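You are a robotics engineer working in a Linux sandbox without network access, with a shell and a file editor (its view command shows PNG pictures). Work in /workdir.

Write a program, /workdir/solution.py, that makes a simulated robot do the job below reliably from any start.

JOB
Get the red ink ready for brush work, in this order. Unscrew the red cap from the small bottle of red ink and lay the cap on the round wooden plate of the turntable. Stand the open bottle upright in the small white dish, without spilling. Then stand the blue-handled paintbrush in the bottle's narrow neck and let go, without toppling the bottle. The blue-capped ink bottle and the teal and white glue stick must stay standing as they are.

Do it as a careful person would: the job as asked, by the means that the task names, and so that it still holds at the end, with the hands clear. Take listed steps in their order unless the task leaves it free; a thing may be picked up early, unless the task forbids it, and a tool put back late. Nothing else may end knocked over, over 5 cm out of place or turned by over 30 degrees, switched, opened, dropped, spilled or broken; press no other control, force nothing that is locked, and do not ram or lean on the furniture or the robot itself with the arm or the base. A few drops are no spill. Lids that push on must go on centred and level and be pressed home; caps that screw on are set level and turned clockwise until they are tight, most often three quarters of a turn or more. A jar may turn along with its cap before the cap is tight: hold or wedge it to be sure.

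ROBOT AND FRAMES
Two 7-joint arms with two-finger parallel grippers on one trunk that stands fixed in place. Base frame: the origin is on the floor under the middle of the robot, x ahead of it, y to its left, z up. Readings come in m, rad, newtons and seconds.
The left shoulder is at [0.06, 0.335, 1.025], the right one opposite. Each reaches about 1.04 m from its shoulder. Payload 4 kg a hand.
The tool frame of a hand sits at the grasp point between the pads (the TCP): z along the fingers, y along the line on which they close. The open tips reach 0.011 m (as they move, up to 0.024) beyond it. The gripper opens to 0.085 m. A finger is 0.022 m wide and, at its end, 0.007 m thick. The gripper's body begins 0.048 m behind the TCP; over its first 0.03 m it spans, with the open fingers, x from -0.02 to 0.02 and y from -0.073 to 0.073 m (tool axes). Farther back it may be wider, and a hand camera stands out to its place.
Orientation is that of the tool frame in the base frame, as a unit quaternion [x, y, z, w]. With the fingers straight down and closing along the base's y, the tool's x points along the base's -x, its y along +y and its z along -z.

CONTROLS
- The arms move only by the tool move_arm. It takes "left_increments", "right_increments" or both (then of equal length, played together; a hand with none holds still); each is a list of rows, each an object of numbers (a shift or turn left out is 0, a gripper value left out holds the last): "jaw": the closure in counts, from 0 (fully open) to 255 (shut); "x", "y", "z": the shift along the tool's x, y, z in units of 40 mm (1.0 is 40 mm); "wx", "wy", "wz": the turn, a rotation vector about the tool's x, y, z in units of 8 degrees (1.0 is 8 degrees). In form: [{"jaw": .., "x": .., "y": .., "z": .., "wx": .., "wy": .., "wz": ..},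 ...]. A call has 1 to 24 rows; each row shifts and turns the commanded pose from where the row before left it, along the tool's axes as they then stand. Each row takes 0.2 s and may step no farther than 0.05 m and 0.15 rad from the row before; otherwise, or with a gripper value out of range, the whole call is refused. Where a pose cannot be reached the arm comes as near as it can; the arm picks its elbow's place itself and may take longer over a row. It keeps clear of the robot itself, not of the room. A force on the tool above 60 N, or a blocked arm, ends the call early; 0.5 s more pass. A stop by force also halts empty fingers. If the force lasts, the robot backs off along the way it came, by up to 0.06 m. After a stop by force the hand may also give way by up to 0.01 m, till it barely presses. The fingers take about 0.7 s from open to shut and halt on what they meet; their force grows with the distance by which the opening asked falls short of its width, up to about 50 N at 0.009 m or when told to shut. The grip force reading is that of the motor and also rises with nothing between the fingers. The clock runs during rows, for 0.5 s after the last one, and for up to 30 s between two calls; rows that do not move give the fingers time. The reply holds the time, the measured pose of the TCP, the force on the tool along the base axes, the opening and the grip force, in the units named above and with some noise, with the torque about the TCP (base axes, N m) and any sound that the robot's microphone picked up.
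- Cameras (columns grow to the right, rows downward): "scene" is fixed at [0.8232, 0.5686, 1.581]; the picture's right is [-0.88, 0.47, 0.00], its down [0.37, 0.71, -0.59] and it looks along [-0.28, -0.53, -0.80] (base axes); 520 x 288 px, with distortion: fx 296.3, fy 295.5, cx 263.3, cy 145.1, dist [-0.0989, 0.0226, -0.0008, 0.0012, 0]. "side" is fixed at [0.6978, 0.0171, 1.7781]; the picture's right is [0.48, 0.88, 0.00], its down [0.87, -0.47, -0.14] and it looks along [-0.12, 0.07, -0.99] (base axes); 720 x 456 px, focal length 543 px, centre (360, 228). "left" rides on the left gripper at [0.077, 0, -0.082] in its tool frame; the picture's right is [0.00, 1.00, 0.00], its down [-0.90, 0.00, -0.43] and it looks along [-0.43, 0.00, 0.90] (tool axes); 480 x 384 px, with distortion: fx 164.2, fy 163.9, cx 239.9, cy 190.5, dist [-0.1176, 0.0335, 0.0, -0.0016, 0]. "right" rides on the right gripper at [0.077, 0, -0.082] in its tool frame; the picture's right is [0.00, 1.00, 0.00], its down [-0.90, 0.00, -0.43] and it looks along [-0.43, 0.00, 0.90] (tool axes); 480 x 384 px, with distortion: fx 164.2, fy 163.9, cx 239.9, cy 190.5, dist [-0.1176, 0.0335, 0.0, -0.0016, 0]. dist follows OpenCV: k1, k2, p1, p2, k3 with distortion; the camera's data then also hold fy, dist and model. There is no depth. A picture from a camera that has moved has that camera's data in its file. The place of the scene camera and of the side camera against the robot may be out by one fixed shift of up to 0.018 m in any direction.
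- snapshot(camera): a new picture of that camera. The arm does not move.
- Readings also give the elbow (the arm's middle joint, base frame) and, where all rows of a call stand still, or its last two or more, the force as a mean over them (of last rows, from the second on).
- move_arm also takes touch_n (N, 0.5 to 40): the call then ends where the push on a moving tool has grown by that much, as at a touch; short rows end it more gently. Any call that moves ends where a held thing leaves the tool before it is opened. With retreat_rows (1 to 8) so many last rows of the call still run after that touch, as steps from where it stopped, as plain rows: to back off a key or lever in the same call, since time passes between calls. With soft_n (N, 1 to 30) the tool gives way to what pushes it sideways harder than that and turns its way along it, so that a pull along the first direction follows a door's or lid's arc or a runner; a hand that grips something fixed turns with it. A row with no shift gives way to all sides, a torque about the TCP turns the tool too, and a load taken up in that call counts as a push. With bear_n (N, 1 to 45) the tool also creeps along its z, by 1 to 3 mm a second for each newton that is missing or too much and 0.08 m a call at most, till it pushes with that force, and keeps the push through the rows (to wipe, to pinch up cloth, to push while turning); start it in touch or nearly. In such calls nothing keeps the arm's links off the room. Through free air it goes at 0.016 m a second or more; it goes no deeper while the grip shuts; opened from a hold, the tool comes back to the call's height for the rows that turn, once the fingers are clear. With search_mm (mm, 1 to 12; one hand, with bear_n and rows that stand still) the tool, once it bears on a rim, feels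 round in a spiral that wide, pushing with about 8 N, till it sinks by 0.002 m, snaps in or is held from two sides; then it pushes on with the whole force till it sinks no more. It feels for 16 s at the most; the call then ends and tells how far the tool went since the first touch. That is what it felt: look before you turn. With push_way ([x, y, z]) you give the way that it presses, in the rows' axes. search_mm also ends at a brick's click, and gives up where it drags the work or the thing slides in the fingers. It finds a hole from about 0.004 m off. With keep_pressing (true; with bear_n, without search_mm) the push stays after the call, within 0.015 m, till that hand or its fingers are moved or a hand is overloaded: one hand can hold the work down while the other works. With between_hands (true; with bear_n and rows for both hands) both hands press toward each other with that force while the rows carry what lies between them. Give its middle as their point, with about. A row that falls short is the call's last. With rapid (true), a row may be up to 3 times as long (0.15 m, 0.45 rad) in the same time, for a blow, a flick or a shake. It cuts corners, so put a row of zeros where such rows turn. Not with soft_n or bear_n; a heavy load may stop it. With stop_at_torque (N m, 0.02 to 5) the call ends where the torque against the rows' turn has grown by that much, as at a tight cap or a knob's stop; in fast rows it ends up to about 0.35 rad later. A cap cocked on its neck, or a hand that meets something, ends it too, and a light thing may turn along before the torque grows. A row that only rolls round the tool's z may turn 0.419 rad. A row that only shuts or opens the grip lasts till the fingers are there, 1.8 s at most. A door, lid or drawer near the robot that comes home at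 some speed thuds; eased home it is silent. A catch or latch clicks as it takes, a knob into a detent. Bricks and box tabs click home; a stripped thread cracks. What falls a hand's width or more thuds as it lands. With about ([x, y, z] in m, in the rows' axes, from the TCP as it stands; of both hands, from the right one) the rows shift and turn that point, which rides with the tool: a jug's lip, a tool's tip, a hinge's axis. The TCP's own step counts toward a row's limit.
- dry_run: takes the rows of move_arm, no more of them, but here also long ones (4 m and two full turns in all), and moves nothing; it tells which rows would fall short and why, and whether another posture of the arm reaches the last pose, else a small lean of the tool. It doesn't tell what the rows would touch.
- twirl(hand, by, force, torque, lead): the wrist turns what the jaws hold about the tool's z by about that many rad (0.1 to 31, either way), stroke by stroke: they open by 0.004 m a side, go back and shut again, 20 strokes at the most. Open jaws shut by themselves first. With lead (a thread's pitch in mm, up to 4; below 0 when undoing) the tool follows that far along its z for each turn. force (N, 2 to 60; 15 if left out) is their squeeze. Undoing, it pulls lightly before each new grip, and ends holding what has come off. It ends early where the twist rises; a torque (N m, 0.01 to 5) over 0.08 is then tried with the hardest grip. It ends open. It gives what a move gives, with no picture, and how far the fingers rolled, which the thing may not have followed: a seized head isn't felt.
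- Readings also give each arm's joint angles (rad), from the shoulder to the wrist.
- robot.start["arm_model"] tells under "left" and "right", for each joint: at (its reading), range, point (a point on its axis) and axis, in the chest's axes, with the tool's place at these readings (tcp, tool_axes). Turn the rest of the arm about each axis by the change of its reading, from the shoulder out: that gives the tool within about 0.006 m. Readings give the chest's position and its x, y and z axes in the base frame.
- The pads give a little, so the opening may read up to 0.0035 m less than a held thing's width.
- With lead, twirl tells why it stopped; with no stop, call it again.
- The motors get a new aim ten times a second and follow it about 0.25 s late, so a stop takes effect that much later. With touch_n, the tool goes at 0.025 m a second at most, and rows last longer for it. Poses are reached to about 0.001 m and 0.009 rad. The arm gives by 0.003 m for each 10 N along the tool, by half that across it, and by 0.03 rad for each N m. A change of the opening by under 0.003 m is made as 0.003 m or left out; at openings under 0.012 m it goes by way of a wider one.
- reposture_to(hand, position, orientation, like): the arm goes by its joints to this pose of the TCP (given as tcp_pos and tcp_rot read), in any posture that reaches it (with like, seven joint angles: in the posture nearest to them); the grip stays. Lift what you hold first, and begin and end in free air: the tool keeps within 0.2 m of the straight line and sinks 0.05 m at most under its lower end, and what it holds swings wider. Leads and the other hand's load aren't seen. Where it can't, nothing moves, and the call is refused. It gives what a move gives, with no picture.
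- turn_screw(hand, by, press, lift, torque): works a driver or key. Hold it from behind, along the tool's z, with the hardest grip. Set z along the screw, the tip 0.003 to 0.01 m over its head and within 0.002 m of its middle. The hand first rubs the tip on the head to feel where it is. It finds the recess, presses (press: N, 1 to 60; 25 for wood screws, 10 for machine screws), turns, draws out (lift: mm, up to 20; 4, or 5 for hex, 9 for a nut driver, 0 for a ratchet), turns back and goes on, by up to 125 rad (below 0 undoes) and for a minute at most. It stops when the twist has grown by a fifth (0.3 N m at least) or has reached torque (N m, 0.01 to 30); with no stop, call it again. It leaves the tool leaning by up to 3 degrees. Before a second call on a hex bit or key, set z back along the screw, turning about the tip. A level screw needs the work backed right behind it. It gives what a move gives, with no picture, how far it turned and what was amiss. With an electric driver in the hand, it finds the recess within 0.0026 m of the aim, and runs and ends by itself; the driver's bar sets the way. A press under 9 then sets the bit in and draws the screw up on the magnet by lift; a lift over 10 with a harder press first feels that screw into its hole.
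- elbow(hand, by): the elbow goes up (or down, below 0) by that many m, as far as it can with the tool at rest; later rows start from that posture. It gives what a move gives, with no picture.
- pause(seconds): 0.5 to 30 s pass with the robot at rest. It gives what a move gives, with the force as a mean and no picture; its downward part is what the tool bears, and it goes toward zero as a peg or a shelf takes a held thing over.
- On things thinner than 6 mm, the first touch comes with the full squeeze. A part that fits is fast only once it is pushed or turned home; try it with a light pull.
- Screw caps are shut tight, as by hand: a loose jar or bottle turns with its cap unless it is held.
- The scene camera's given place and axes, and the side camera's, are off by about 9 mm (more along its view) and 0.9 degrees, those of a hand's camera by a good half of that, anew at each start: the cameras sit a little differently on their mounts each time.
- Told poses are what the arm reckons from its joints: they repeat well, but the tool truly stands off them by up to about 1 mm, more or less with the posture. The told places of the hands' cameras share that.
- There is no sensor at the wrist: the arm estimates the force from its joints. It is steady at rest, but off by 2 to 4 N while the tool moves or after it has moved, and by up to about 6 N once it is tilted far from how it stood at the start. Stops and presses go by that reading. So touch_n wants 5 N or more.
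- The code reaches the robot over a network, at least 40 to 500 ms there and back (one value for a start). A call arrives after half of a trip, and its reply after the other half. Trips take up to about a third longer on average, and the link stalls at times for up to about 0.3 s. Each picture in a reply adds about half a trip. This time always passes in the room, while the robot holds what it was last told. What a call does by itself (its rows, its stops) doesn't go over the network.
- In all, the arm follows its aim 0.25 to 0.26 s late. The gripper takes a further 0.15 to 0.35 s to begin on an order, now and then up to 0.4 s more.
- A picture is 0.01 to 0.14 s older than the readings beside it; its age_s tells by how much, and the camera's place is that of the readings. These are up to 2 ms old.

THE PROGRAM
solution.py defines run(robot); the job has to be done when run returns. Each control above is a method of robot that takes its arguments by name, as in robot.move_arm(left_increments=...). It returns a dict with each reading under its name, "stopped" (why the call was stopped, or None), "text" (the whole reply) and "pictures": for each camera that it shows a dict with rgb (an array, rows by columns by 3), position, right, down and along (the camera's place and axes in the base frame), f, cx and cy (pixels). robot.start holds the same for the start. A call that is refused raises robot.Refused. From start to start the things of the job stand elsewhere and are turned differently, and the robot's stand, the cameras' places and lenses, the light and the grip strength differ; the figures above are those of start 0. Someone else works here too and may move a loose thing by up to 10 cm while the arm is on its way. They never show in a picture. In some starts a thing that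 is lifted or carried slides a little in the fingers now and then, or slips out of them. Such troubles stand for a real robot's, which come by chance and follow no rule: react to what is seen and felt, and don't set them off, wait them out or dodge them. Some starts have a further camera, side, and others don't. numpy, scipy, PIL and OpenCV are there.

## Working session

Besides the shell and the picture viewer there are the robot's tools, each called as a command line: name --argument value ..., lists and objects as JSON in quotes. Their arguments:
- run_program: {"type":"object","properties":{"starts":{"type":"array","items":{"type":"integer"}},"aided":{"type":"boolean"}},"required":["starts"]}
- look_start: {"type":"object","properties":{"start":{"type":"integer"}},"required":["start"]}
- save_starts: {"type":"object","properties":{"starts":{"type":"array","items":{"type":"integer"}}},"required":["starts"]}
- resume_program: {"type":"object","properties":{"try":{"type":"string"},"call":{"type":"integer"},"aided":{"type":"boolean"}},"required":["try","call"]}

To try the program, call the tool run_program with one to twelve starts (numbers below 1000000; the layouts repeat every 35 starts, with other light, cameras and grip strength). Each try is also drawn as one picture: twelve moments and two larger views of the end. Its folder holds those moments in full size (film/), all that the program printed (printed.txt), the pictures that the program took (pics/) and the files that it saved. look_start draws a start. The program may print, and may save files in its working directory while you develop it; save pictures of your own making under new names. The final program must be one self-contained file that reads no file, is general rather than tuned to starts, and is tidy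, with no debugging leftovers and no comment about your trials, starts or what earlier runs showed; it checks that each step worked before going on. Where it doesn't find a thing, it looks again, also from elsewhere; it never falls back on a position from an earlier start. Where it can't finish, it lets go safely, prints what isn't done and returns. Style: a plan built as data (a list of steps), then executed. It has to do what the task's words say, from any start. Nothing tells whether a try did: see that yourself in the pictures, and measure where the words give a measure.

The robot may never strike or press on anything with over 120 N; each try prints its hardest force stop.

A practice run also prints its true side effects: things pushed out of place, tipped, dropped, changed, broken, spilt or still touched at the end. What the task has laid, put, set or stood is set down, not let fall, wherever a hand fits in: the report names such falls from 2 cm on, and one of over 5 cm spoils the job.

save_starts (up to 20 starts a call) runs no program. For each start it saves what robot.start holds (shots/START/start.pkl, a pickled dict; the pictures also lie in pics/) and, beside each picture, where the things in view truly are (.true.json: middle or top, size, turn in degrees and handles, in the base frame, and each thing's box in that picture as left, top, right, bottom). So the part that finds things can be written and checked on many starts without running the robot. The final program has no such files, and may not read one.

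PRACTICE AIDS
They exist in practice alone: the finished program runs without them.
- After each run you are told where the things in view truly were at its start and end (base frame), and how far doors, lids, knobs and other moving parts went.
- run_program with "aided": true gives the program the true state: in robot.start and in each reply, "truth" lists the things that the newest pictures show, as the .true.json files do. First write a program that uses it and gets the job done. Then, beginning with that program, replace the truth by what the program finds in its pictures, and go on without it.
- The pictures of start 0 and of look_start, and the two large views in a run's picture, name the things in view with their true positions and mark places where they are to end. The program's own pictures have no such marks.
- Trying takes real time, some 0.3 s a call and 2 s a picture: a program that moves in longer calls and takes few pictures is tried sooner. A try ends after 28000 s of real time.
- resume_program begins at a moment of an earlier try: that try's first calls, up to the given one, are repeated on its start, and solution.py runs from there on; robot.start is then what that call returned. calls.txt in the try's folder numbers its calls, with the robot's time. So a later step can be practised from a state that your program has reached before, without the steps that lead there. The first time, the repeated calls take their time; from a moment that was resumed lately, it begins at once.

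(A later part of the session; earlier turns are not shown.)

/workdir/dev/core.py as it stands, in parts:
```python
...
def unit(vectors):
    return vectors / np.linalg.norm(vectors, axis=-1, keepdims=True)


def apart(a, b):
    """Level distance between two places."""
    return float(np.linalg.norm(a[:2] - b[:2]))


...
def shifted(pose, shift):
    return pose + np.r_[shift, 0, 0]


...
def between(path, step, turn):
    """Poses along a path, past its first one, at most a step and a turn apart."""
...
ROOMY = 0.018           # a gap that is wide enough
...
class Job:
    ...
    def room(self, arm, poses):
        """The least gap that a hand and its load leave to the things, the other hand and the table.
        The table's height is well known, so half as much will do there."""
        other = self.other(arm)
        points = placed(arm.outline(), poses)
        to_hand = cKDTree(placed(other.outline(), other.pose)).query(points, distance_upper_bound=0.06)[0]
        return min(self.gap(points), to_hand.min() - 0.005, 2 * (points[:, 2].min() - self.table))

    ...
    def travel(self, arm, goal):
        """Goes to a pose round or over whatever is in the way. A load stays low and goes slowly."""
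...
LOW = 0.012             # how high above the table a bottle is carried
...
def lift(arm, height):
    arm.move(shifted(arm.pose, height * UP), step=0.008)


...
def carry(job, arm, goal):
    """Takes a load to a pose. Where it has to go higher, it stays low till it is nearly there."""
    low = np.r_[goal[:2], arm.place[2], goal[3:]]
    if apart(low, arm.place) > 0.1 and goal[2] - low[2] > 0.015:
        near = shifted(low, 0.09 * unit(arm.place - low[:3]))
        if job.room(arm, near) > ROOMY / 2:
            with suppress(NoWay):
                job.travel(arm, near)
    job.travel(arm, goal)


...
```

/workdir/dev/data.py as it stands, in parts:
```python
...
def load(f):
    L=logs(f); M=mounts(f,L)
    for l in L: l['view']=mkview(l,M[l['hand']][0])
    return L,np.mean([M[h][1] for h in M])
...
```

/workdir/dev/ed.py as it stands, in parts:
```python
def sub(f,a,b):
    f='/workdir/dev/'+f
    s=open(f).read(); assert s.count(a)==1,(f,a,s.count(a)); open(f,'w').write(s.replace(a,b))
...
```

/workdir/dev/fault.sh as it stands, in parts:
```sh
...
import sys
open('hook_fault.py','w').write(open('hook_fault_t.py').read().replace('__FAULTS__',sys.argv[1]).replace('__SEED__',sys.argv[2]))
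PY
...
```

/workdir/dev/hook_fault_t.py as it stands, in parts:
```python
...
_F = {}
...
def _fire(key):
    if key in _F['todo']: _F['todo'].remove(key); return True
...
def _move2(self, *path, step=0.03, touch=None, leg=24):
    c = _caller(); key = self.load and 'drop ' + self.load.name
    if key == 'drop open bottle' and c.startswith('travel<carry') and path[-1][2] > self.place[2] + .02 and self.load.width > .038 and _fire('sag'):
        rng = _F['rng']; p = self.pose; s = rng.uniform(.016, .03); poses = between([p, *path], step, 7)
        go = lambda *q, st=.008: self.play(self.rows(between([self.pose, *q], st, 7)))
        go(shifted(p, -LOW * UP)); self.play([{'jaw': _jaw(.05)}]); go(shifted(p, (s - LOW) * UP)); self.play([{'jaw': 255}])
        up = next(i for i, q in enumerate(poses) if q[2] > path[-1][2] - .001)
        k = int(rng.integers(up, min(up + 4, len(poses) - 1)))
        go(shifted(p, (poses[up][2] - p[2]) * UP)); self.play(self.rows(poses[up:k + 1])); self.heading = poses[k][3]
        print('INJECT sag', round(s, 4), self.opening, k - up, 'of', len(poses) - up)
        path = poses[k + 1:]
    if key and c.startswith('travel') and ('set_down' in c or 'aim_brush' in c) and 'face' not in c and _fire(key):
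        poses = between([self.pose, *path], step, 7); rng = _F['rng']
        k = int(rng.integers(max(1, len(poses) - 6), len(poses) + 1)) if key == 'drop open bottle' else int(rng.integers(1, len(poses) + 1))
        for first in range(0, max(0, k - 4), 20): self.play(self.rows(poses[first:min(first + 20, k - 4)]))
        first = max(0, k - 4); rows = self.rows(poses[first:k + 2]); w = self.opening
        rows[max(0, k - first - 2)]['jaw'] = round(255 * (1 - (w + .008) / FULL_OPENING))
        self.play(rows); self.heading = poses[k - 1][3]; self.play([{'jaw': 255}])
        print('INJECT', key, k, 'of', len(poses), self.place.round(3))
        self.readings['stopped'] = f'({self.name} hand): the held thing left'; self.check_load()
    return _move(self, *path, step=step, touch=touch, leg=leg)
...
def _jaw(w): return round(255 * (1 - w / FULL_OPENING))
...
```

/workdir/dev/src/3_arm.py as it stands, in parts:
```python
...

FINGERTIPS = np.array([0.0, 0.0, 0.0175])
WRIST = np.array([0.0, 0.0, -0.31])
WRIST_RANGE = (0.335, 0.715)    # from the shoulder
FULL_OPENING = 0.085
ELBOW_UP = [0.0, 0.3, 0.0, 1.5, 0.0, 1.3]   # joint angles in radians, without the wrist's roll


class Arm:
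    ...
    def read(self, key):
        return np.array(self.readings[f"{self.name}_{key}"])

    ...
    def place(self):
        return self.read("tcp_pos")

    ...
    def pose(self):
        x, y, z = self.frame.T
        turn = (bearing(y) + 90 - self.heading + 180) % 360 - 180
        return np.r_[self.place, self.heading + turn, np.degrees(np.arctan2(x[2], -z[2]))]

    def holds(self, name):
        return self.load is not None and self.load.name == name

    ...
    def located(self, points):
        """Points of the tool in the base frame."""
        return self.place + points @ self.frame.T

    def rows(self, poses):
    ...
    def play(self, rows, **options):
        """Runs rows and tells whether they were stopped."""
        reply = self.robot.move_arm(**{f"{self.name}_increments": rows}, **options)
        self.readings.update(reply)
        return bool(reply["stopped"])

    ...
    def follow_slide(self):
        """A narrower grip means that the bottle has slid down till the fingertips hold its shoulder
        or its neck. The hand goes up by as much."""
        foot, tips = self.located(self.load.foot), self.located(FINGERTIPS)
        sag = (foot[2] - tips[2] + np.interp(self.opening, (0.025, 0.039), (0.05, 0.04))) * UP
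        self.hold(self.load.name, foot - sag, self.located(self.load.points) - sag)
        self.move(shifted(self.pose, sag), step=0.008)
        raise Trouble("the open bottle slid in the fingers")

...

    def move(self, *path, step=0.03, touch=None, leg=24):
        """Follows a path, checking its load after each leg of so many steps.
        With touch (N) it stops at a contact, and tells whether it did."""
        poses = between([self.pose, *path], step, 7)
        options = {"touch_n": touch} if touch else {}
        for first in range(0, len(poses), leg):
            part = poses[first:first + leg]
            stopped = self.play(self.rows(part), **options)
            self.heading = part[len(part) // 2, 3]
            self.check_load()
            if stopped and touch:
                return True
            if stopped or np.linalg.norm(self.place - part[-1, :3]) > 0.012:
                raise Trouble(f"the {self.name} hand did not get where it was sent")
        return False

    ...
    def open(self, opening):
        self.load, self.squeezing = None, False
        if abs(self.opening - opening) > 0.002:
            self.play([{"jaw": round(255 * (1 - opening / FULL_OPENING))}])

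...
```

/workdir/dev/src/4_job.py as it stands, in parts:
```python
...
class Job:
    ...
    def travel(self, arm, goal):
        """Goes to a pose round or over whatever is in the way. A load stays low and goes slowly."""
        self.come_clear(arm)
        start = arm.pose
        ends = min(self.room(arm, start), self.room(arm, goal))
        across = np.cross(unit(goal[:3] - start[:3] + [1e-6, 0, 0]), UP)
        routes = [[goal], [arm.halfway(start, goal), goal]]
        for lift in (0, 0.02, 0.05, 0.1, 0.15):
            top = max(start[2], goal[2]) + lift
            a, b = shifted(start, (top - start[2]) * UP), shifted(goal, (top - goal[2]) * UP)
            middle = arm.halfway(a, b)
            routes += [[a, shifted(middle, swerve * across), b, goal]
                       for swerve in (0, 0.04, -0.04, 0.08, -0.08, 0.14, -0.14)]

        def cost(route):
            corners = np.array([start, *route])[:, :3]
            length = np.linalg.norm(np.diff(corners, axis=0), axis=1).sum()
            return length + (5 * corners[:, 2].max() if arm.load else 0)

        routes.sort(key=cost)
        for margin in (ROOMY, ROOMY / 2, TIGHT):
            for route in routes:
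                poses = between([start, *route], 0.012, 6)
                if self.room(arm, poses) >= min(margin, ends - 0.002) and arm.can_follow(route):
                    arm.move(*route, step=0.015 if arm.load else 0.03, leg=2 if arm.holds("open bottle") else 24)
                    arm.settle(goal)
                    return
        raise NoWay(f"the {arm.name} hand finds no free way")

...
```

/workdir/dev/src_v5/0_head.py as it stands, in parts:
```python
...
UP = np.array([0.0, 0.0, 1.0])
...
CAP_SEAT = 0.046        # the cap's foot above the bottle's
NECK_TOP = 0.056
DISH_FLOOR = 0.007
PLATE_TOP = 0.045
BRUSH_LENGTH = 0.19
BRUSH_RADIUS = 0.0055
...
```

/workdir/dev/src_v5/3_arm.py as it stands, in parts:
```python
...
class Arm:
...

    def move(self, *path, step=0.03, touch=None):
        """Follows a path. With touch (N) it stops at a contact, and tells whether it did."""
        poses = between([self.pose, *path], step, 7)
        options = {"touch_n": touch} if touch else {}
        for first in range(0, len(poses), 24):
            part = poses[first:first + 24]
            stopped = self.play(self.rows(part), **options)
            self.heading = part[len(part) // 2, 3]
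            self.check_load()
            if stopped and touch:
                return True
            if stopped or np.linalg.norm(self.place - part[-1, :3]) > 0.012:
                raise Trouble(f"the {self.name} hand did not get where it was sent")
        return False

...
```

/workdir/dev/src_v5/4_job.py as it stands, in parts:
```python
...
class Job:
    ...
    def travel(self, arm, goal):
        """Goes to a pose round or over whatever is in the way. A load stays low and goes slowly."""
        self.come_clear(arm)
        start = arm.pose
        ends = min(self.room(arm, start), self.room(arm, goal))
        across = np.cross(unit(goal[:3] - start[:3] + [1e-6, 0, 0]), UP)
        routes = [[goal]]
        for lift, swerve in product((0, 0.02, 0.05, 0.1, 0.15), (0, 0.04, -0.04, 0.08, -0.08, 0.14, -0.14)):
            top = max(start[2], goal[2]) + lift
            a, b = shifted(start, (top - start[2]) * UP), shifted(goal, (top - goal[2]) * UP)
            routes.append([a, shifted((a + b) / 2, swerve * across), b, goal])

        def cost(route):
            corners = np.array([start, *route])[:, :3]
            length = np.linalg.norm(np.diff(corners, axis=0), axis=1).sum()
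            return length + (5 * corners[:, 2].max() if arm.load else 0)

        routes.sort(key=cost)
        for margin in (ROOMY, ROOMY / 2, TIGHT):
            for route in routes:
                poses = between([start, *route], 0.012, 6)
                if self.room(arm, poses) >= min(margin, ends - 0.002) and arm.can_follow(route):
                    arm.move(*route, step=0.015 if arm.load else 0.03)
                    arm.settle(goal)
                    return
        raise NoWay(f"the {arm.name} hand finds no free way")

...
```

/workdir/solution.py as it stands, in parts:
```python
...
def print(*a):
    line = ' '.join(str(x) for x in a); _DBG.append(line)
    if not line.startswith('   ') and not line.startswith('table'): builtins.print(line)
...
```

```bash
cd /workdir/dev; python3 - <<'EOF'
from ed import *
f='src/3_arm.py'
sub(f,'''        foot, tips = self.located(self.load.foot), self.located(FINGERTIPS)
        sag = (foot[2] - tips[2] + np.interp(self.opening, (0.025, 0.039), (0.05, 0.04))) * UP
''','''        foot, tips = self.located(self.load.foot), self.located(FINGERTIPS)
        held_at = np.interp(self.opening, SHOULDER_WIDTHS, SHOULDER_HEIGHTS)
        sag = (foot[2] + held_at - tips[2]) * UP
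''')
sub(f,'''FINGERTIPS = np.array([0.0, 0.0, 0.0175])
''','''FINGERTIPS = np.array([0.0, 0.0, 0.0175])   # in the tool frame
''')
sub('src/0_head.py','''NECK_TOP = 0.056
''','''NECK_TOP = 0.056
SHOULDER_WIDTHS = (0.025, 0.039)    # grips on the bottle from its neck down to its body,
SHOULDER_HEIGHTS = (0.05, 0.04)     # and how far above its foot the fingertips then are
''')
sub('src/4_job.py','''        """Goes to a pose round or over whatever is in the way. A load stays low and goes slowly."""''',
'''        """Goes to a pose round or over whatever is in the way. A load stays low and goes slowly;
        the grip on the open bottle is checked every few centimetres."""''')
sub('src/4_job.py','''                    arm.move(*route, step=0.015 if arm.load else 0.03, leg=2 if arm.holds("open bottle") else 24)''',
'''                    leg = 2 if arm.holds("open bottle") else MOST_ROWS
                    arm.move(*route, step=0.015 if arm.load else 0.03, leg=leg)''')
sub(f,'touch=None, leg=24):','touch=None, leg=MOST_ROWS):')
sub(f,'''FULL_OPENING = 0.085
''','''FULL_OPENING = 0.085
MOST_ROWS = 24                  # in one call
''')
EOF
./build.sh; cd ..; python3 -m pyflakes solution.py 2>&1 | head; python3 -c "import solution; print(len(solution.PLAN))"; awk 'length>118' solution.py | wc -l; grep -n -i -E "truth|debug|pickle|open\(['\"]|imwrite|trial|TODO" solution.py; grep -n "print(" solution.py; sed -n '/^# -.* arms/,/^class Arm/p' solution.py; cp solution.py dev/final_v2.py; md5sum solution.py; rm -rf __pycache__
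```

```text
python3.13: No module named pyflakes
9
0
1636:        print(f"While trying to {what}: {trouble}.")
1650:            print("Not done: " + "; ".join(later.what for later in PLAN[PLAN.index(step):]) + ".")
1655:    print("The job is done.")
# ------------------------------------------------------------------ arms

# What a hand holds: its grip width, and its foot (a brush's tip) and outline in the tool frame.
Load = namedtuple("Load", "name width foot points")

FINGERTIPS = np.array([0.0, 0.0, 0.0175])   # in the tool frame
WRIST = np.array([0.0, 0.0, -0.31])
WRIST_RANGE = (0.335, 0.715)    # from the shoulder
FULL_OPENING = 0.085
MOST_ROWS = 24                  # in one call
ELBOW_UP = [0.0, 0.3, 0.0, 1.5, 0.0, 1.3]   # joint angles in radians, without the wrist's roll


class Arm:
61d3e4e1c9484717eb7a5edaf8ff2dec  solution.py
```

run_program --starts '[2001,2004,2007,2010,2013,2016,2019,2022,2025,2028,2031,2034]'

```text
start 2001: the program ran to its end; ended at 350 s after 216 calls; force stops 0; side effects: none; picture: runs/046_start2001/film.png
truly, at the start (base frame, m): ink bottle middle [0.72, -0.05, 0.778], turned -90.0 degrees; turntable top [0.65, 0.33, 0.795], turned -90.0 degrees; mixing dish middle [0.707, 0.051, 0.765], turned -109.0 degrees; ink brush middle [0.67, -0.26, 0.755], turned -90.0 degrees; ink bottle middle [0.76, -0.16, 0.778], turned -90.0 degrees; glue stick middle [0.587, 0.193, 0.798], turned 127.0 degrees; ink bottle cap middle [0.76, -0.16, 0.803], turned -90.0 degrees; ink bottle cap middle [0.72, -0.05, 0.803], turned -90.0 degrees; turntable plate middle [0.65, 0.33, 0.788], turned to -0.0 degrees (shut 0.0, open 360.0)
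truly, at the end (base frame, m): ink bottle middle [0.707, 0.049, 0.785], turned -94.0 degrees; turntable top [0.65, 0.33, 0.795], turned -90.0 degrees; mixing dish middle [0.707, 0.051, 0.765], turned -109.0 degrees; ink brush middle [0.723, 0.059, 0.849], turned -176.0 degrees; ink bottle middle [0.76, -0.16, 0.778], turned -90.0 degrees; glue stick middle [0.587, 0.193, 0.798], turned 127.0 degrees; ink bottle cap middle [0.653, 0.333, 0.801], turned -46.0 degrees; turntable plate middle [0.65, 0.33, 0.788], turned to 0.0 degrees (shut 0.0, open 360.0); ink bottle cap middle [0.76, -0.16, 0.803], turned -90.0 degrees
truly, parts that move: turntable plate turns from 0 (shut) to 360 (open) degrees: -0 at the start, -0 to -0 on the way, 0 at the end
The job is done.

start 2004: the program ran to its end; ended at 310 s after 208 calls; force stops 0; side effects: none; picture: runs/046_start2004/film.png
truly, at the start (base frame, m): ink bottle middle [0.72, -0.05, 0.778], turned -90.0 degrees; turntable top [0.65, 0.33, 0.795], turned -90.0 degrees; mixing dish middle [0.754, 0.132, 0.765], turned -138.0 degrees; ink brush middle [0.67, -0.26, 0.755], turned -90.0 degrees; ink bottle middle [0.76, -0.16, 0.778], turned -90.0 degrees; glue stick middle [0.772, 0.259, 0.798], turned 136.0 degrees; turntable plate middle [0.65, 0.33, 0.788], turned to -0.0 degrees (shut 0.0, open 360.0); ink bottle cap middle [0.72, -0.05, 0.803], turned -90.0 degrees; model turntable middle [0.65, 0.33, 0.765], turned -90.0 degrees; ink bottle cap middle [0.76, -0.16, 0.803], turned -90.0 degrees
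truly, at the end (base frame, m): ink bottle middle [0.755, 0.131, 0.785], turned -86.0 degrees; turntable top [0.65, 0.33, 0.795], turned -90.0 degrees; mixing dish middle [0.754, 0.132, 0.765], turned -138.0 degrees; ink brush middle [0.771, 0.141, 0.849], turned -171.0 degrees; ink bottle middle [0.76, -0.16, 0.778], turned -90.0 degrees; glue stick middle [0.772, 0.259, 0.798], turned 136.0 degrees; ink bottle cap middle [0.65, 0.329, 0.801], turned -89.0 degrees; turntable plate middle [0.65, 0.33, 0.788], turned to 0.0 degrees (shut 0.0, open 360.0); ink bottle cap middle [0.76, -0.16, 0.803], turned -90.0 degrees
truly, parts that move: turntable plate turns from 0 (shut) to 360 (open) degrees: -0 at the start, -0 to -0 on the way, 0 at the end
The job is done.

start 2007: the program ran to its end; ended at 361 s after 222 calls; force stops 0; side effects: none; picture: runs/046_start2007/film.png
truly, at the start (base frame, m): ink bottle middle [0.72, -0.05, 0.778], turned -90.0 degrees; turntable top [0.65, 0.33, 0.795], turned -90.0 degrees; mixing dish middle [0.609, 0.052, 0.765], turned -130.0 degrees; ink brush middle [0.67, -0.26, 0.755], turned -90.0 degrees; ink bottle middle [0.76, -0.16, 0.778], turned -90.0 degrees; glue stick middle [0.687, 0.18, 0.798], turned -132.0 degrees; turntable plate middle [0.65, 0.33, 0.788], turned to -0.0 degrees (shut 0.0, open 360.0); model turntable middle [0.65, 0.33, 0.765], turned -90.0 degrees; ink bottle cap middle [0.76, -0.16, 0.803], turned -90.0 degrees; ink bottle cap middle [0.72, -0.05, 0.803], turned -90.0 degrees
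truly, at the end (base frame, m): ink bottle middle [0.707, 0.071, 0.785], turned -76.0 degrees; turntable top [0.65, 0.33, 0.795], turned -90.0 degrees; mixing dish middle [0.706, 0.073, 0.765], turned -126.0 degrees; ink brush middle [0.723, 0.081, 0.849], turned -171.0 degrees; ink bottle middle [0.76, -0.16, 0.778], turned -90.0 degrees; glue stick middle [0.687, 0.18, 0.798], turned -132.0 degrees; ink bottle cap middle [0.649, 0.323, 0.801], turned -82.0 degrees; turntable plate middle [0.65, 0.33, 0.788], turned to -0.0 degrees (shut 0.0, open 360.0); ink bottle cap middle [0.76, -0.16, 0.803], turned -90.0 degrees
truly, parts that move: turntable plate turns from 0 (shut) to 360 (open) degrees: -0 at the start, -0 to -0 on the way, -0 at the end
The job is done.

start 2010: the program ran to its end; ended at 369 s after 257 calls; force stops 0; side effects: none; picture: runs/046_start2010/film.png
truly, at the start (base frame, m): ink bottle middle [0.72, -0.05, 0.778], turned -90.0 degrees; turntable top [0.65, 0.33, 0.795], turned -90.0 degrees; mixing dish middle [0.578, 0.16, 0.765], turned -163.0 degrees; ink brush middle [0.67, -0.26, 0.755], turned -90.0 degrees; ink bottle middle [0.76, -0.16, 0.778], turned -90.0 degrees; glue stick middle [0.726, 0.168, 0.798], turned -96.0 degrees; turntable plate middle [0.65, 0.33, 0.788], turned to -0.0 degrees (shut 0.0, open 360.0); ink bottle cap middle [0.72, -0.05, 0.803], turned -90.0 degrees; model turntable middle [0.65, 0.33, 0.765], turned -90.0 degrees; ink bottle cap middle [0.76, -0.16, 0.803], turned -90.0 degrees
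truly, at the end (base frame, m): ink bottle middle [0.579, 0.16, 0.785], turned -85.0 degrees; turntable top [0.65, 0.33, 0.795], turned -91.0 degrees; mixing dish middle [0.578, 0.16, 0.765], turned -163.0 degrees; ink brush middle [0.596, 0.168, 0.849], turned -127.0 degrees; ink bottle middle [0.76, -0.16, 0.778], turned -90.0 degrees; glue stick middle [0.726, 0.168, 0.798], turned -96.0 degrees; ink bottle cap middle [0.652, 0.333, 0.801], turned -31.0 degrees; turntable plate middle [0.65, 0.33, 0.788], turned to -0.5 degrees (shut 0.0, open 360.0); ink bottle cap middle [0.76, -0.16, 0.803], turned -90.0 degrees
truly, parts that move: turntable plate turns from 0 (shut) to 360 (open) degrees: -0 at the start, -0.5 to -0 on the way, -0.5 at the end
While trying to take up the brush: the brush slipped out of the right hand.
While trying to stand the brush in the bottle's neck: the brush slipped out of the right hand.
The job is done.

start 2013: the program ran to its end; ended at 379 s after 216 calls; force stops 0; side effects: none; picture: runs/046_start2013/film.png
truly, at the start (base frame, m): ink bottle middle [0.72, -0.05, 0.778], turned -90.0 degrees; turntable top [0.65, 0.33, 0.795], turned -90.0 degrees; mixing dish middle [0.663, 0.081, 0.765], turned 7.0 degrees; ink brush middle [0.67, -0.26, 0.755], turned -90.0 degrees; ink bottle middle [0.76, -0.16, 0.778], turned -90.0 degrees; glue stick middle [0.74, 0.198, 0.798], turned 38.0 degrees; turntable plate middle [0.65, 0.33, 0.788], turned to -0.0 degrees (shut 0.0, open 360.0); model turntable middle [0.65, 0.33, 0.765], turned -90.0 degrees; ink bottle cap middle [0.72, -0.05, 0.803], turned -90.0 degrees
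truly, at the end (base frame, m): ink bottle middle [0.639, 0.163, 0.785], turned -56.0 degrees; turntable top [0.65, 0.33, 0.795], turned -90.0 degrees; mixing dish middle [0.639, 0.162, 0.765], turned 5.0 degrees; ink brush middle [0.655, 0.173, 0.849], turned -169.0 degrees; ink bottle middle [0.76, -0.16, 0.778], turned -90.0 degrees; glue stick middle [0.74, 0.198, 0.798], turned 38.0 degrees; ink bottle cap middle [0.65, 0.332, 0.801], turned -42.0 degrees; turntable plate middle [0.65, 0.33, 0.788], turned to 0.0 degrees (shut 0.0, open 360.0); model turntable middle [0.65, 0.33, 0.765], turned -90.0 degrees; ink bottle cap middle [0.76, -0.16, 0.803], turned -90.0 degrees
truly, parts that move: turntable plate turns from 0 (shut) to 360 (open) degrees: -0 at the start, -0 to -0 on the way, 0 at the end
The job is done.

start 2016: the program ran to its end; ended at 310 s after 215 calls; force stops 0; side effects: none; picture: runs/046_start2016/film.png
truly, at the start (base frame, m): ink bottle middle [0.72, -0.05, 0.778], turned -90.0 degrees; turntable top [0.65, 0.33, 0.795], turned -90.0 degrees; mixing dish middle [0.595, 0.071, 0.765], turned 81.0 degrees; ink brush middle [0.67, -0.26, 0.755], turned -90.0 degrees; ink bottle middle [0.76, -0.16, 0.778], turned -90.0 degrees; glue stick middle [0.764, 0.41, 0.798], turned -178.0 degrees; turntable plate middle [0.65, 0.33, 0.788], turned to -0.0 degrees (shut 0.0, open 360.0); ink bottle cap middle [0.72, -0.05, 0.803], turned -90.0 degrees
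truly, at the end (base frame, m): ink bottle middle [0.595, 0.071, 0.785], turned -95.0 degrees; turntable top [0.65, 0.33, 0.795], turned -90.0 degrees; mixing dish middle [0.595, 0.071, 0.765], turned 81.0 degrees; ink brush middle [0.612, 0.079, 0.849], turned -179.0 degrees; ink bottle middle [0.76, -0.16, 0.778], turned -90.0 degrees; glue stick middle [0.764, 0.41, 0.798], turned -178.0 degrees; ink bottle cap middle [0.651, 0.332, 0.801], turned -42.0 degrees; turntable plate middle [0.65, 0.33, 0.788], turned to 0.0 degrees (shut 0.0, open 360.0); ink bottle cap middle [0.76, -0.16, 0.803], turned -90.0 degrees
truly, parts that move: turntable plate turns from 0 (shut) to 360 (open) degrees: -0 at the start, -0 to -0 on the way, 0 at the end
The job is done.

start 2019: the program ran to its end; ended at 358 s after 249 calls; force stops 0; side effects: none; picture: runs/046_start2019/film.png
truly, at the start (base frame, m): ink bottle middle [0.67, -0.05, 0.778], turned -90.0 degrees; turntable top [0.6, 0.33, 0.795], turned -90.0 degrees; mixing dish middle [0.541, 0.126, 0.765], turned -65.0 degrees; ink brush middle [0.62, -0.26, 0.755], turned -90.0 degrees; ink bottle middle [0.71, -0.16, 0.778], turned -90.0 degrees; glue stick middle [0.522, 0.219, 0.798], turned -14.0 degrees; turntable plate middle [0.6, 0.33, 0.788], turned to -0.0 degrees (shut 0.0, open 360.0); ink bottle cap middle [0.67, -0.05, 0.803], turned -90.0 degrees; ink bottle cap middle [0.71, -0.16, 0.803], turned -90.0 degrees
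truly, at the end (base frame, m): ink bottle middle [0.543, 0.126, 0.785], turned -49.0 degrees; turntable top [0.6, 0.33, 0.795], turned -90.0 degrees; mixing dish middle [0.541, 0.126, 0.765], turned -65.0 degrees; ink brush middle [0.559, 0.135, 0.849], turned -171.0 degrees; ink bottle middle [0.71, -0.16, 0.778], turned -90.0 degrees; glue stick middle [0.522, 0.219, 0.798], turned -14.0 degrees; ink bottle cap middle [0.602, 0.335, 0.801], turned -35.0 degrees; turntable plate middle [0.6, 0.33, 0.788], turned to 0.0 degrees (shut 0.0, open 360.0); ink bottle cap middle [0.71, -0.16, 0.803], turned -90.0 degrees
truly, parts that move: turntable plate turns from 0 (shut) to 360 (open) degrees: -0 at the start, -0 to -0 on the way, 0 at the end
While trying to unscrew the red cap: the bottle slid in the fingers.
The job is done.

start 2022: the program ran to its end; ended at 618 s after 517 calls; force stops 0; side effects: ink red tipped; picture: runs/046_start2022/film.png
truly, at the start (base frame, m): ink bottle middle [0.77, 0.0, 0.778], turned -90.0 degrees; turntable top [0.7, 0.38, 0.795], turned -90.0 degrees; mixing dish middle [0.641, 0.134, 0.765], turned 149.0 degrees; ink brush middle [0.72, -0.21, 0.755], turned -90.0 degrees; ink bottle middle [0.81, -0.11, 0.778], turned -90.0 degrees; glue stick middle [0.765, 0.152, 0.798], turned 118.0 degrees
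truly, at the end (base frame, m): ink bottle middle [0.642, 0.133, 0.777], turned -151.0 degrees; turntable top [0.7, 0.38, 0.795], turned -90.0 degrees; mixing dish middle [0.641, 0.134, 0.765], turned 150.0 degrees; ink brush middle [0.72, -0.21, 0.755], turned -90.0 degrees; ink bottle middle [0.81, -0.11, 0.778], turned -90.0 degrees; glue stick middle [0.765, 0.152, 0.798], turned 118.0 degrees; ink bottle cap middle [0.702, 0.382, 0.801], turned -28.0 degrees; turntable plate middle [0.7, 0.38, 0.788], turned to 0.1 degrees (shut 0.0, open 360.0)
truly, parts that move: turntable plate turns from 0 (shut) to 360 (open) degrees: -0 at the start, -0 to 0.1 on the way, 0.1 at the end
While trying to stand the open bottle in the dish: the open bottle slipped out of the left hand.
While trying to stand the open bottle in the dish: the open bottle does not stay where it is seen.
While trying to stand the open bottle in the dish: the open bottle does not stay where it is seen.
While trying to stand the open bottle in the dish: the open bottle does not stay where it is seen.
While trying to stand the open bottle in the dish: the open bottle does not stay where it is seen.
While trying to stand the open bottle in the dish: the open bottle does not stay where it is seen.
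Not done: stand the open bottle in the dish; take up the brush; stand the brush in the bottle's neck; draw the hands back and check the work.

start 2025: the program ran to its end; ended at 356 s after 223 calls; force stops 0; side effects: none; picture: runs/046_start2025/film.png
truly, at the start (base frame, m): ink bottle middle [0.72, 0.0, 0.778], turned -90.0 degrees; turntable top [0.65, 0.38, 0.795], turned -90.0 degrees; mixing dish middle [0.699, 0.156, 0.765], turned -82.0 degrees; ink brush middle [0.67, -0.21, 0.755], turned -90.0 degrees; ink bottle middle [0.76, -0.11, 0.778], turned -90.0 degrees; glue stick middle [0.562, 0.223, 0.798], turned 91.0 degrees; turntable plate middle [0.65, 0.38, 0.788], turned to -0.0 degrees (shut 0.0, open 360.0); model turntable middle [0.65, 0.38, 0.765], turned -90.0 degrees; ink bottle cap middle [0.72, 0.0, 0.803], turned -90.0 degrees; ink bottle cap middle [0.76, -0.11, 0.803], turned -90.0 degrees
truly, at the end (base frame, m): ink bottle middle [0.699, 0.156, 0.785], turned -88.0 degrees; turntable top [0.65, 0.38, 0.795], turned -89.0 degrees; mixing dish middle [0.699, 0.156, 0.765], turned -82.0 degrees; ink brush middle [0.716, 0.165, 0.849], turned -177.0 degrees; ink bottle middle [0.76, -0.11, 0.778], turned -90.0 degrees; glue stick middle [0.562, 0.223, 0.798], turned 91.0 degrees; ink bottle cap middle [0.651, 0.382, 0.801], turned -27.0 degrees; turntable plate middle [0.65, 0.38, 0.788], turned to 0.6 degrees (shut 0.0, open 360.0)
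truly, parts that move: turntable plate turns from 0 (shut) to 360 (open) degrees: -0 at the start, -0 to 0.6 on the way, 0.6 at the end
The job is done.

start 2028: the program ran to its end; ended at 342 s after 224 calls; force stops 0; side effects: none; picture: runs/046_start2028/film.png
truly, at the start (base frame, m): ink bottle middle [0.67, -0.1, 0.778], turned -90.0 degrees; turntable top [0.6, 0.28, 0.795], turned -90.0 degrees; mixing dish middle [0.58, 0.022, 0.765], turned 25.0 degrees; ink brush middle [0.62, -0.31, 0.755], turned -90.0 degrees; ink bottle middle [0.71, -0.21, 0.778], turned -90.0 degrees; glue stick middle [0.599, 0.135, 0.798], turned 137.0 degrees; turntable plate middle [0.6, 0.28, 0.788], turned to -0.0 degrees (shut 0.0, open 360.0); model turntable middle [0.6, 0.28, 0.765], turned -90.0 degrees; ink bottle cap middle [0.71, -0.21, 0.803], turned -90.0 degrees; ink bottle cap middle [0.67, -0.1, 0.803], turned -90.0 degrees
truly, at the end (base frame, m): ink bottle middle [0.581, 0.02, 0.785], turned -95.0 degrees; turntable top [0.6, 0.28, 0.795], turned -90.0 degrees; mixing dish middle [0.58, 0.022, 0.765], turned 25.0 degrees; ink brush middle [0.597, 0.03, 0.849], turned -178.0 degrees; ink bottle middle [0.71, -0.21, 0.778], turned -90.0 degrees; glue stick middle [0.599, 0.135, 0.798], turned 137.0 degrees; ink bottle cap middle [0.602, 0.28, 0.801], turned -64.0 degrees; turntable plate middle [0.6, 0.28, 0.788], turned to -0.1 degrees (shut 0.0, open 360.0); ink bottle cap middle [0.71, -0.21, 0.803], turned -90.0 degrees
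truly, parts that move: turntable plate turns from 0 (shut) to 360 (open) degrees: -0 at the start, -0.1 to -0 on the way, -0.1 at the end
The job is done.

start 2031: the program ran to its end; ended at 289 s after 229 calls; force stops 0; side effects: none; picture: runs/046_start2031/film.png
truly, at the start (base frame, m): ink bottle middle [0.67, 0.0, 0.778], turned -90.0 degrees; turntable top [0.6, 0.38, 0.795], turned -90.0 degrees; mixing dish middle [0.589, 0.183, 0.765], turned -71.0 degrees; ink brush middle [0.62, -0.21, 0.755], turned -90.0 degrees; ink bottle middle [0.71, -0.11, 0.778], turned -90.0 degrees; glue stick middle [0.731, 0.101, 0.798], turned 166.0 degrees; turntable plate middle [0.6, 0.38, 0.788], turned to -0.0 degrees (shut 0.0, open 360.0); model turntable middle [0.6, 0.38, 0.765], turned -90.0 degrees; ink bottle cap middle [0.71, -0.11, 0.803], turned -90.0 degrees; ink bottle cap middle [0.67, 0.0, 0.803], turned -90.0 degrees
truly, at the end (base frame, m): ink bottle middle [0.59, 0.182, 0.785], turned -83.0 degrees; turntable top [0.6, 0.38, 0.795], turned -91.0 degrees; mixing dish middle [0.589, 0.183, 0.765], turned -71.0 degrees; ink brush middle [0.606, 0.191, 0.849], turned -178.0 degrees; ink bottle middle [0.71, -0.11, 0.778], turned -90.0 degrees; glue stick middle [0.731, 0.101, 0.798], turned 166.0 degrees; ink bottle cap middle [0.6, 0.382, 0.801], turned -26.0 degrees; turntable plate middle [0.6, 0.38, 0.788], turned to -0.9 degrees (shut 0.0, open 360.0); model turntable middle [0.6, 0.38, 0.765], turned -90.0 degrees; light box switch middle [0.809, -0.634, 0.775], turned to -10.0 degrees (shut -10.0, open 10.0); ink bottle cap middle [0.71, -0.11, 0.803], turned -90.0 degrees
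truly, parts that move: turntable plate turns from 0 (shut) to 360 (open) degrees: -0 at the start, -0.9 to -0 on the way, -0.9 at the end; light box switch turns from -10 (shut) to 10 (open) degrees: -10 at the start, -10 to -10 on the way, -10 at the end
The job is done.

start 2034: the program ran to its end; ended at 439 s after 244 calls; force stops 0; side effects: none; picture: runs/046_start2034/film.png
truly, at the start (base frame, m): ink bottle middle [0.77, -0.05, 0.778], turned -90.0 degrees; turntable top [0.7, 0.33, 0.795], turned -90.0 degrees; mixing dish middle [0.822, 0.066, 0.765], turned -8.0 degrees; ink brush middle [0.72, -0.26, 0.755], turned -90.0 degrees; ink bottle middle [0.81, -0.16, 0.778], turned -90.0 degrees; glue stick middle [0.759, 0.159, 0.798], turned -8.0 degrees; ink bottle cap middle [0.81, -0.16, 0.803], turned -90.0 degrees; ink bottle cap middle [0.77, -0.05, 0.803], turned -90.0 degrees; turntable plate middle [0.7, 0.33, 0.788], turned to -0.0 degrees (shut 0.0, open 360.0)
truly, at the end (base frame, m): ink bottle middle [0.823, 0.064, 0.785], turned -60.0 degrees; turntable top [0.7, 0.33, 0.795], turned -89.0 degrees; mixing dish middle [0.822, 0.065, 0.765], turned -8.0 degrees; ink brush middle [0.838, 0.076, 0.849], turned -169.0 degrees; ink bottle middle [0.81, -0.16, 0.778], turned -90.0 degrees; glue stick middle [0.759, 0.159, 0.798], turned -8.0 degrees; ink bottle cap middle [0.702, 0.33, 0.801], turned -30.0 degrees; turntable plate middle [0.7, 0.33, 0.788], turned to 0.6 degrees (shut 0.0, open 360.0)
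truly, parts that move: turntable plate turns from 0 (shut) to 360 (open) degrees: -0 at the start, -0 to 0.6 on the way, 0.6 at the end
While trying to unscrew the red cap: the bottle slid in the fingers.
The job is done.
```

View /workdir/runs/046_start2022/film.png

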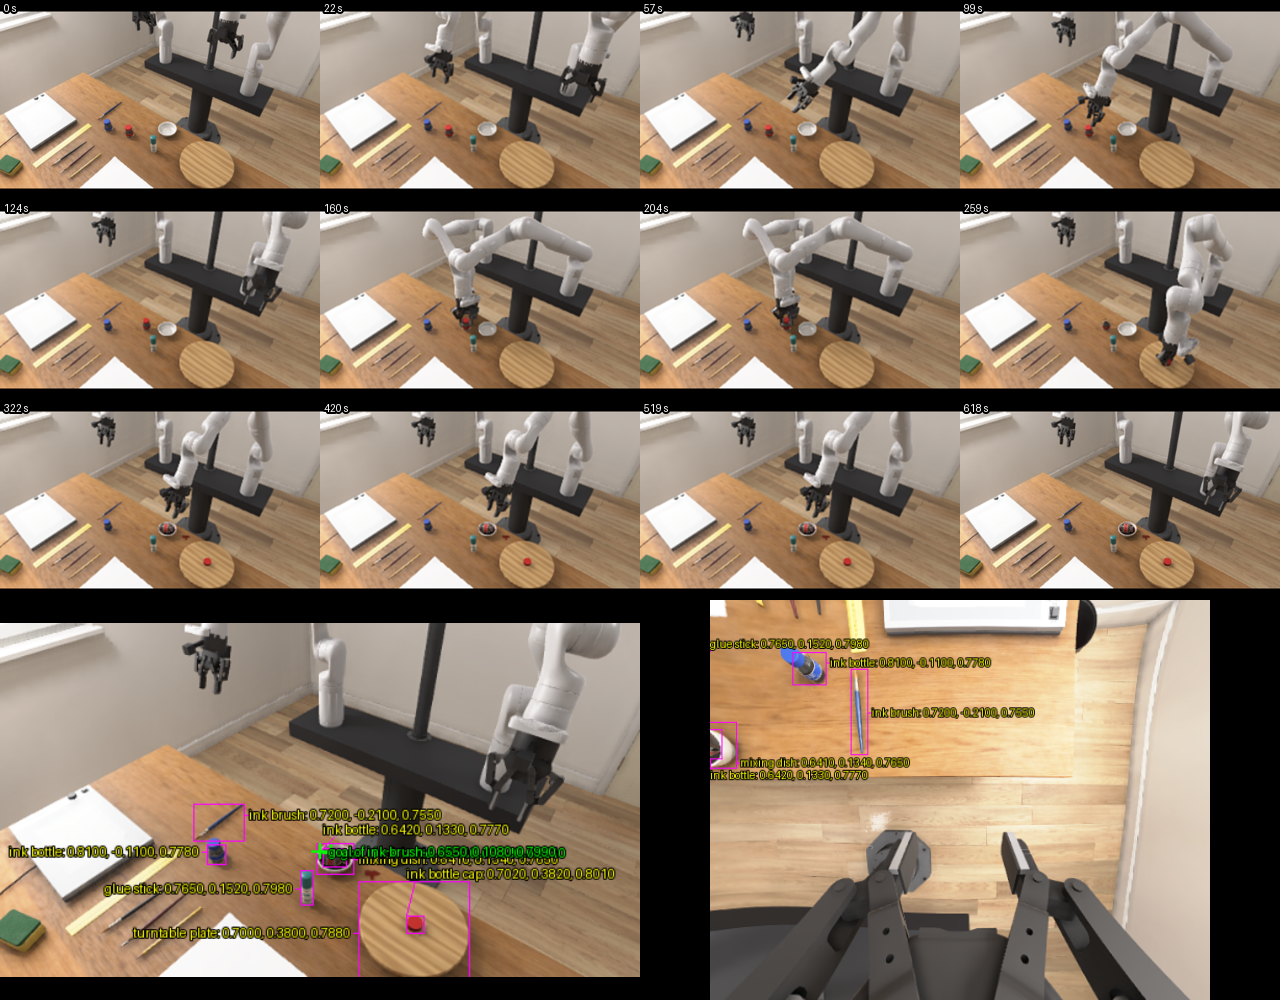

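```bash
cd /workdir; md5sum solution.py dev/final_v2.py; ls runs/046_start2022/pics | grep png | sed -n 15,32p; awk '$1>=150 && $1<=205' runs/046_start2022/calls.txt | cut -c1-80 | paste - - - 
```

```text
61d3e4e1c9484717eb7a5edaf8ff2dec  solution.py
61d3e4e1c9484717eb7a5edaf8ff2dec  dev/final_v2.py
065_left.png
068_left.png
076_left.png
082_left.png
093_right.png
095_right.png
170_left.png
176_left.png
182_left.png
188_left.png
190_left.png
208_left.png
212_left.png
218_left.png
223_left.png
228_left.png
233_left.png
238_left.png
150 266.1 s dry_run	151 269.7 s move_arm	152 270.8 s move_arm
153 271.1 s snapshot	154 271.9 s dry_run	155 272.3 s dry_run
156 274.3 s move_arm	157 275.8 s move_arm	158 276.1 s snapshot
159 279.1 s move_arm	160 279.4 s snapshot	161 283.1 s move_arm
162 285.3 s move_arm	163 286.5 s move_arm	164 286.9 s dry_run
165 287.2 s dry_run	166 288.5 s move_arm	167 288.9 s dry_run
168 290.1 s move_arm	169 291.5 s move_arm	170 292.8 s move_arm
171 294.2 s move_arm	172 295.8 s move_arm	173 297.4 s move_arm
174 297.8 s dry_run	175 298.2 s dry_run	176 299.6 s move_arm
177 300.0 s snapshot	178 300.9 s dry_run	179 301.2 s dry_run
180 302.3 s move_arm	181 302.6 s snapshot	182 303.5 s dry_run
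183 303.8 s dry_run	184 305.3 s move_arm	185 306.6 s move_arm
186 306.9 s snapshot	187 308.6 s move_arm	188 309.0 s dry_run
189 309.4 s dry_run	190 310.8 s move_arm	191 311.2 s snapshot
192 311.9 s dry_run	193 312.3 s dry_run	194 313.7 s move_arm
195 314.8 s move_arm	196 315.1 s snapshot	197 316.7 s move_arm
198 317.1 s dry_run	199 317.5 s dry_run	200 318.9 s move_arm
201 319.3 s snapshot	202 320.0 s dry_run	203 320.4 s dry_run
204 321.9 s move_arm	205 322.2 s snapshot	
```

```bash
cd /workdir; cat > solution.py <<'EOF'
def run(robot):
    s = robot.start
    print(s.get("time_s"), s.get("left_tcp_pos"), s.get("left_grip_width"), s.get("stopped"))
    print(s["text"][:700])
EOF
```

```text
(no output)
```

resume_program --try "runs/046_start2022" --call 171

```text
start 2022: the program ran to its end; ended at 294 s after 0 calls; force stops 0; side effects: ink red tipped; picture: runs/047_start2022/film.png
truly, at the start (base frame, m): ink bottle middle [0.77, 0.0, 0.778], turned -90.0 degrees; turntable top [0.7, 0.38, 0.795], turned -90.0 degrees; mixing dish middle [0.641, 0.134, 0.765], turned 149.0 degrees; ink brush middle [0.72, -0.21, 0.755], turned -90.0 degrees; ink bottle middle [0.81, -0.11, 0.778], turned -90.0 degrees; glue stick middle [0.765, 0.152, 0.798], turned 118.0 degrees
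truly, at the end (base frame, m): ink bottle middle [0.642, 0.133, 0.777], turned -151.0 degrees; turntable top [0.7, 0.38, 0.795], turned -90.0 degrees; mixing dish middle [0.641, 0.134, 0.765], turned 150.0 degrees; ink brush middle [0.72, -0.21, 0.755], turned -90.0 degrees; ink bottle middle [0.81, -0.11, 0.778], turned -90.0 degrees; glue stick middle [0.765, 0.152, 0.798], turned 118.0 degrees; ink bottle cap middle [0.702, 0.382, 0.801], turned -28.0 degrees; turntable plate middle [0.7, 0.38, 0.788], turned to 0.1 degrees (shut 0.0, open 360.0); ink bottle cap middle [0.81, -0.11, 0.803], turned -90.0 degrees; graphite pencil middle [1.016, -0.023, 0.754], turned -2.0 degrees; dip pen middle [1.015, -0.077, 0.754], turned 95.0 degrees; drawing sheet middle [1.05, 0.246, 0.75], its own corners [[0.902, 0.451, 0.75], [0.9, 0.041, 0.758], [1.198, 0.04, 0.754], [1.198, 0.46, 0.754]], 100% lying open
truly, parts that move: turntable plate turns from 0 (shut) to 360 (open) degrees: -0 at the start, -0 to 0.1 on the way, 0.1 at the end
294.2 [0.642, 0.1215, 0.8344] 0.0301 stopped in row 2 (left hand): the held thing left the tool; the commanded pose is now the measured one
time_s: 294.2
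left_tcp_pos: [0.642, 0.1215, 0.8344]
left_tcp_rot: [0.954, -0.247, 0.167, 0.041]
left_wrist_force: [-0.2, -2.2, 0.5]
left_ft_torque: [0.35, -0.05, 0.23]
left_grip_width: 0.0301
left_gripper_force: 1.0
left_joint angles: [0.262, 0.738, -0.08, 1.571, -0.016, 0.492, 0.208]
left_elbow: [0.3351, 0.2621, 1.3359]
right_tcp_pos: [0.5094, -0.4407, 1.0228]
right_tcp_rot: [0.985, 0.0, 0.171, -0.002]
right_wrist_force: [0.4, 2.2, -1.5]
right_ft_torque: [-0.18, -0.09, 0.1]
right_grip_width: 0.0643
right_gripper_force: 0.2
right_joint angles: [-0.019, 0.176, 0.353, 1.812, -0.243, 0.855, 0.489]
right_elbow: [0.1359, -0.3371, 1.4389]
left joints allow a turn about the tool's z of: [3.665, -4.
```

```bash
cd /workdir; cp dev/final_v2.py solution.py; md5sum solution.py
```

```text
61d3e4e1c9484717eb7a5edaf8ff2dec  solution.py
```

```bash
cd /workdir/dev; rm -rf src_v6; cp -r src src_v6; python3 - <<'EOF'
from ed import *
f='src/3_arm.py'
sub(f,'''    def move(self, *path, step=0.03, touch=None, leg=MOST_ROWS):
        """Follows a path, checking its load after each leg of so many steps.
        With touch (N) it stops at a contact, and tells whether it did."""''','''    def move(self, *path, step=0.03, touch=None):
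        """Follows a path and checks the load. With touch (N) it stops at a contact, and tells whether it did."""''')
sub(f,'''        for first in range(0, len(poses), leg):
            part = poses[first:first + leg]''','''        for first in range(0, len(poses), MOST_ROWS):
            part = poses[first:first + MOST_ROWS]''')
f='src/4_job.py'
sub(f,'''A load stays low and goes slowly;
        the grip on the open bottle is checked every few centimetres."""''','''A load stays low and goes slowly."""''')
sub(f,'''                    leg = 2 if arm.holds("open bottle") else MOST_ROWS
                    arm.move(*route, step=0.015 if arm.load else 0.03, leg=leg)''','''                    arm.move(*route, step=0.015 if arm.load else 0.03)''')
f='src/5_steps.py'
sub(f,'''    """Takes a load to a pose. Where it has to go higher, it stays low till it is nearly there."""
    low = np.r_[goal[:2], arm.place[2], goal[3:]]
    if apart(low, arm.place) > 0.1 and goal[2] - low[2] > 0.015:
        near = shifted(low, 0.09 * unit(arm.place - low[:3]))
        if job.room(arm, near) > ROOMY / 2:
            with suppress(NoWay):
                job.travel(arm, near)
    job.travel(arm, goal)
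''','''    """Takes a load to a pose. Where it has to go higher, it stays low till it is nearly there,
    goes up, and with the grip checked crosses the rim in one move."""
    low = np.r_[goal[:2], arm.place[2], goal[3:]]
    if goal[2] - low[2] > 0.015:
        if apart(low, arm.place) > 0.1:
            near = shifted(low, 0.09 * unit(arm.place - low[:3]))
            if job.room(arm, near) > ROOMY / 2:
                with suppress(NoWay):
                    job.travel(arm, near)
        lift(arm, goal[2] - arm.place[2])
    job.travel(arm, goal)
''')
s=open('hook_fault_t.py').read()
a=s.index("    if key == 'drop open bottle' and c.startswith('travel<carry')"); b=s.index("        path = poses[k + 1:]\n")+len("        path = poses[k + 1:]\n")
s=s[:a]+'''    if key == 'drop open bottle' and c.startswith('lift<carry') and self.load.width > .038 and _fire('sag'):
        p = self.pose; s = _F['rng'].uniform(.017, .024)
        go = lambda *q, st=.008: self.play(self.rows(between([self.pose, *q], st, 7)))
        go(shifted(p, -LOW * UP)); self.play([{'jaw': _jaw(.05)}]); go(shifted(p, (s - LOW) * UP)); self.play([{'jaw': 255}])
        print('INJECT sag', round(s, 4), self.opening)
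'''+s[b:]
s=s.replace(", leg=24","").replace(", leg=leg","")
open('hook_fault_t.py','w').write(s)
EOF
./fault.sh "{'sag':1.0}" 2; awk 'length>118' core.py
```

```text
(no output)
```

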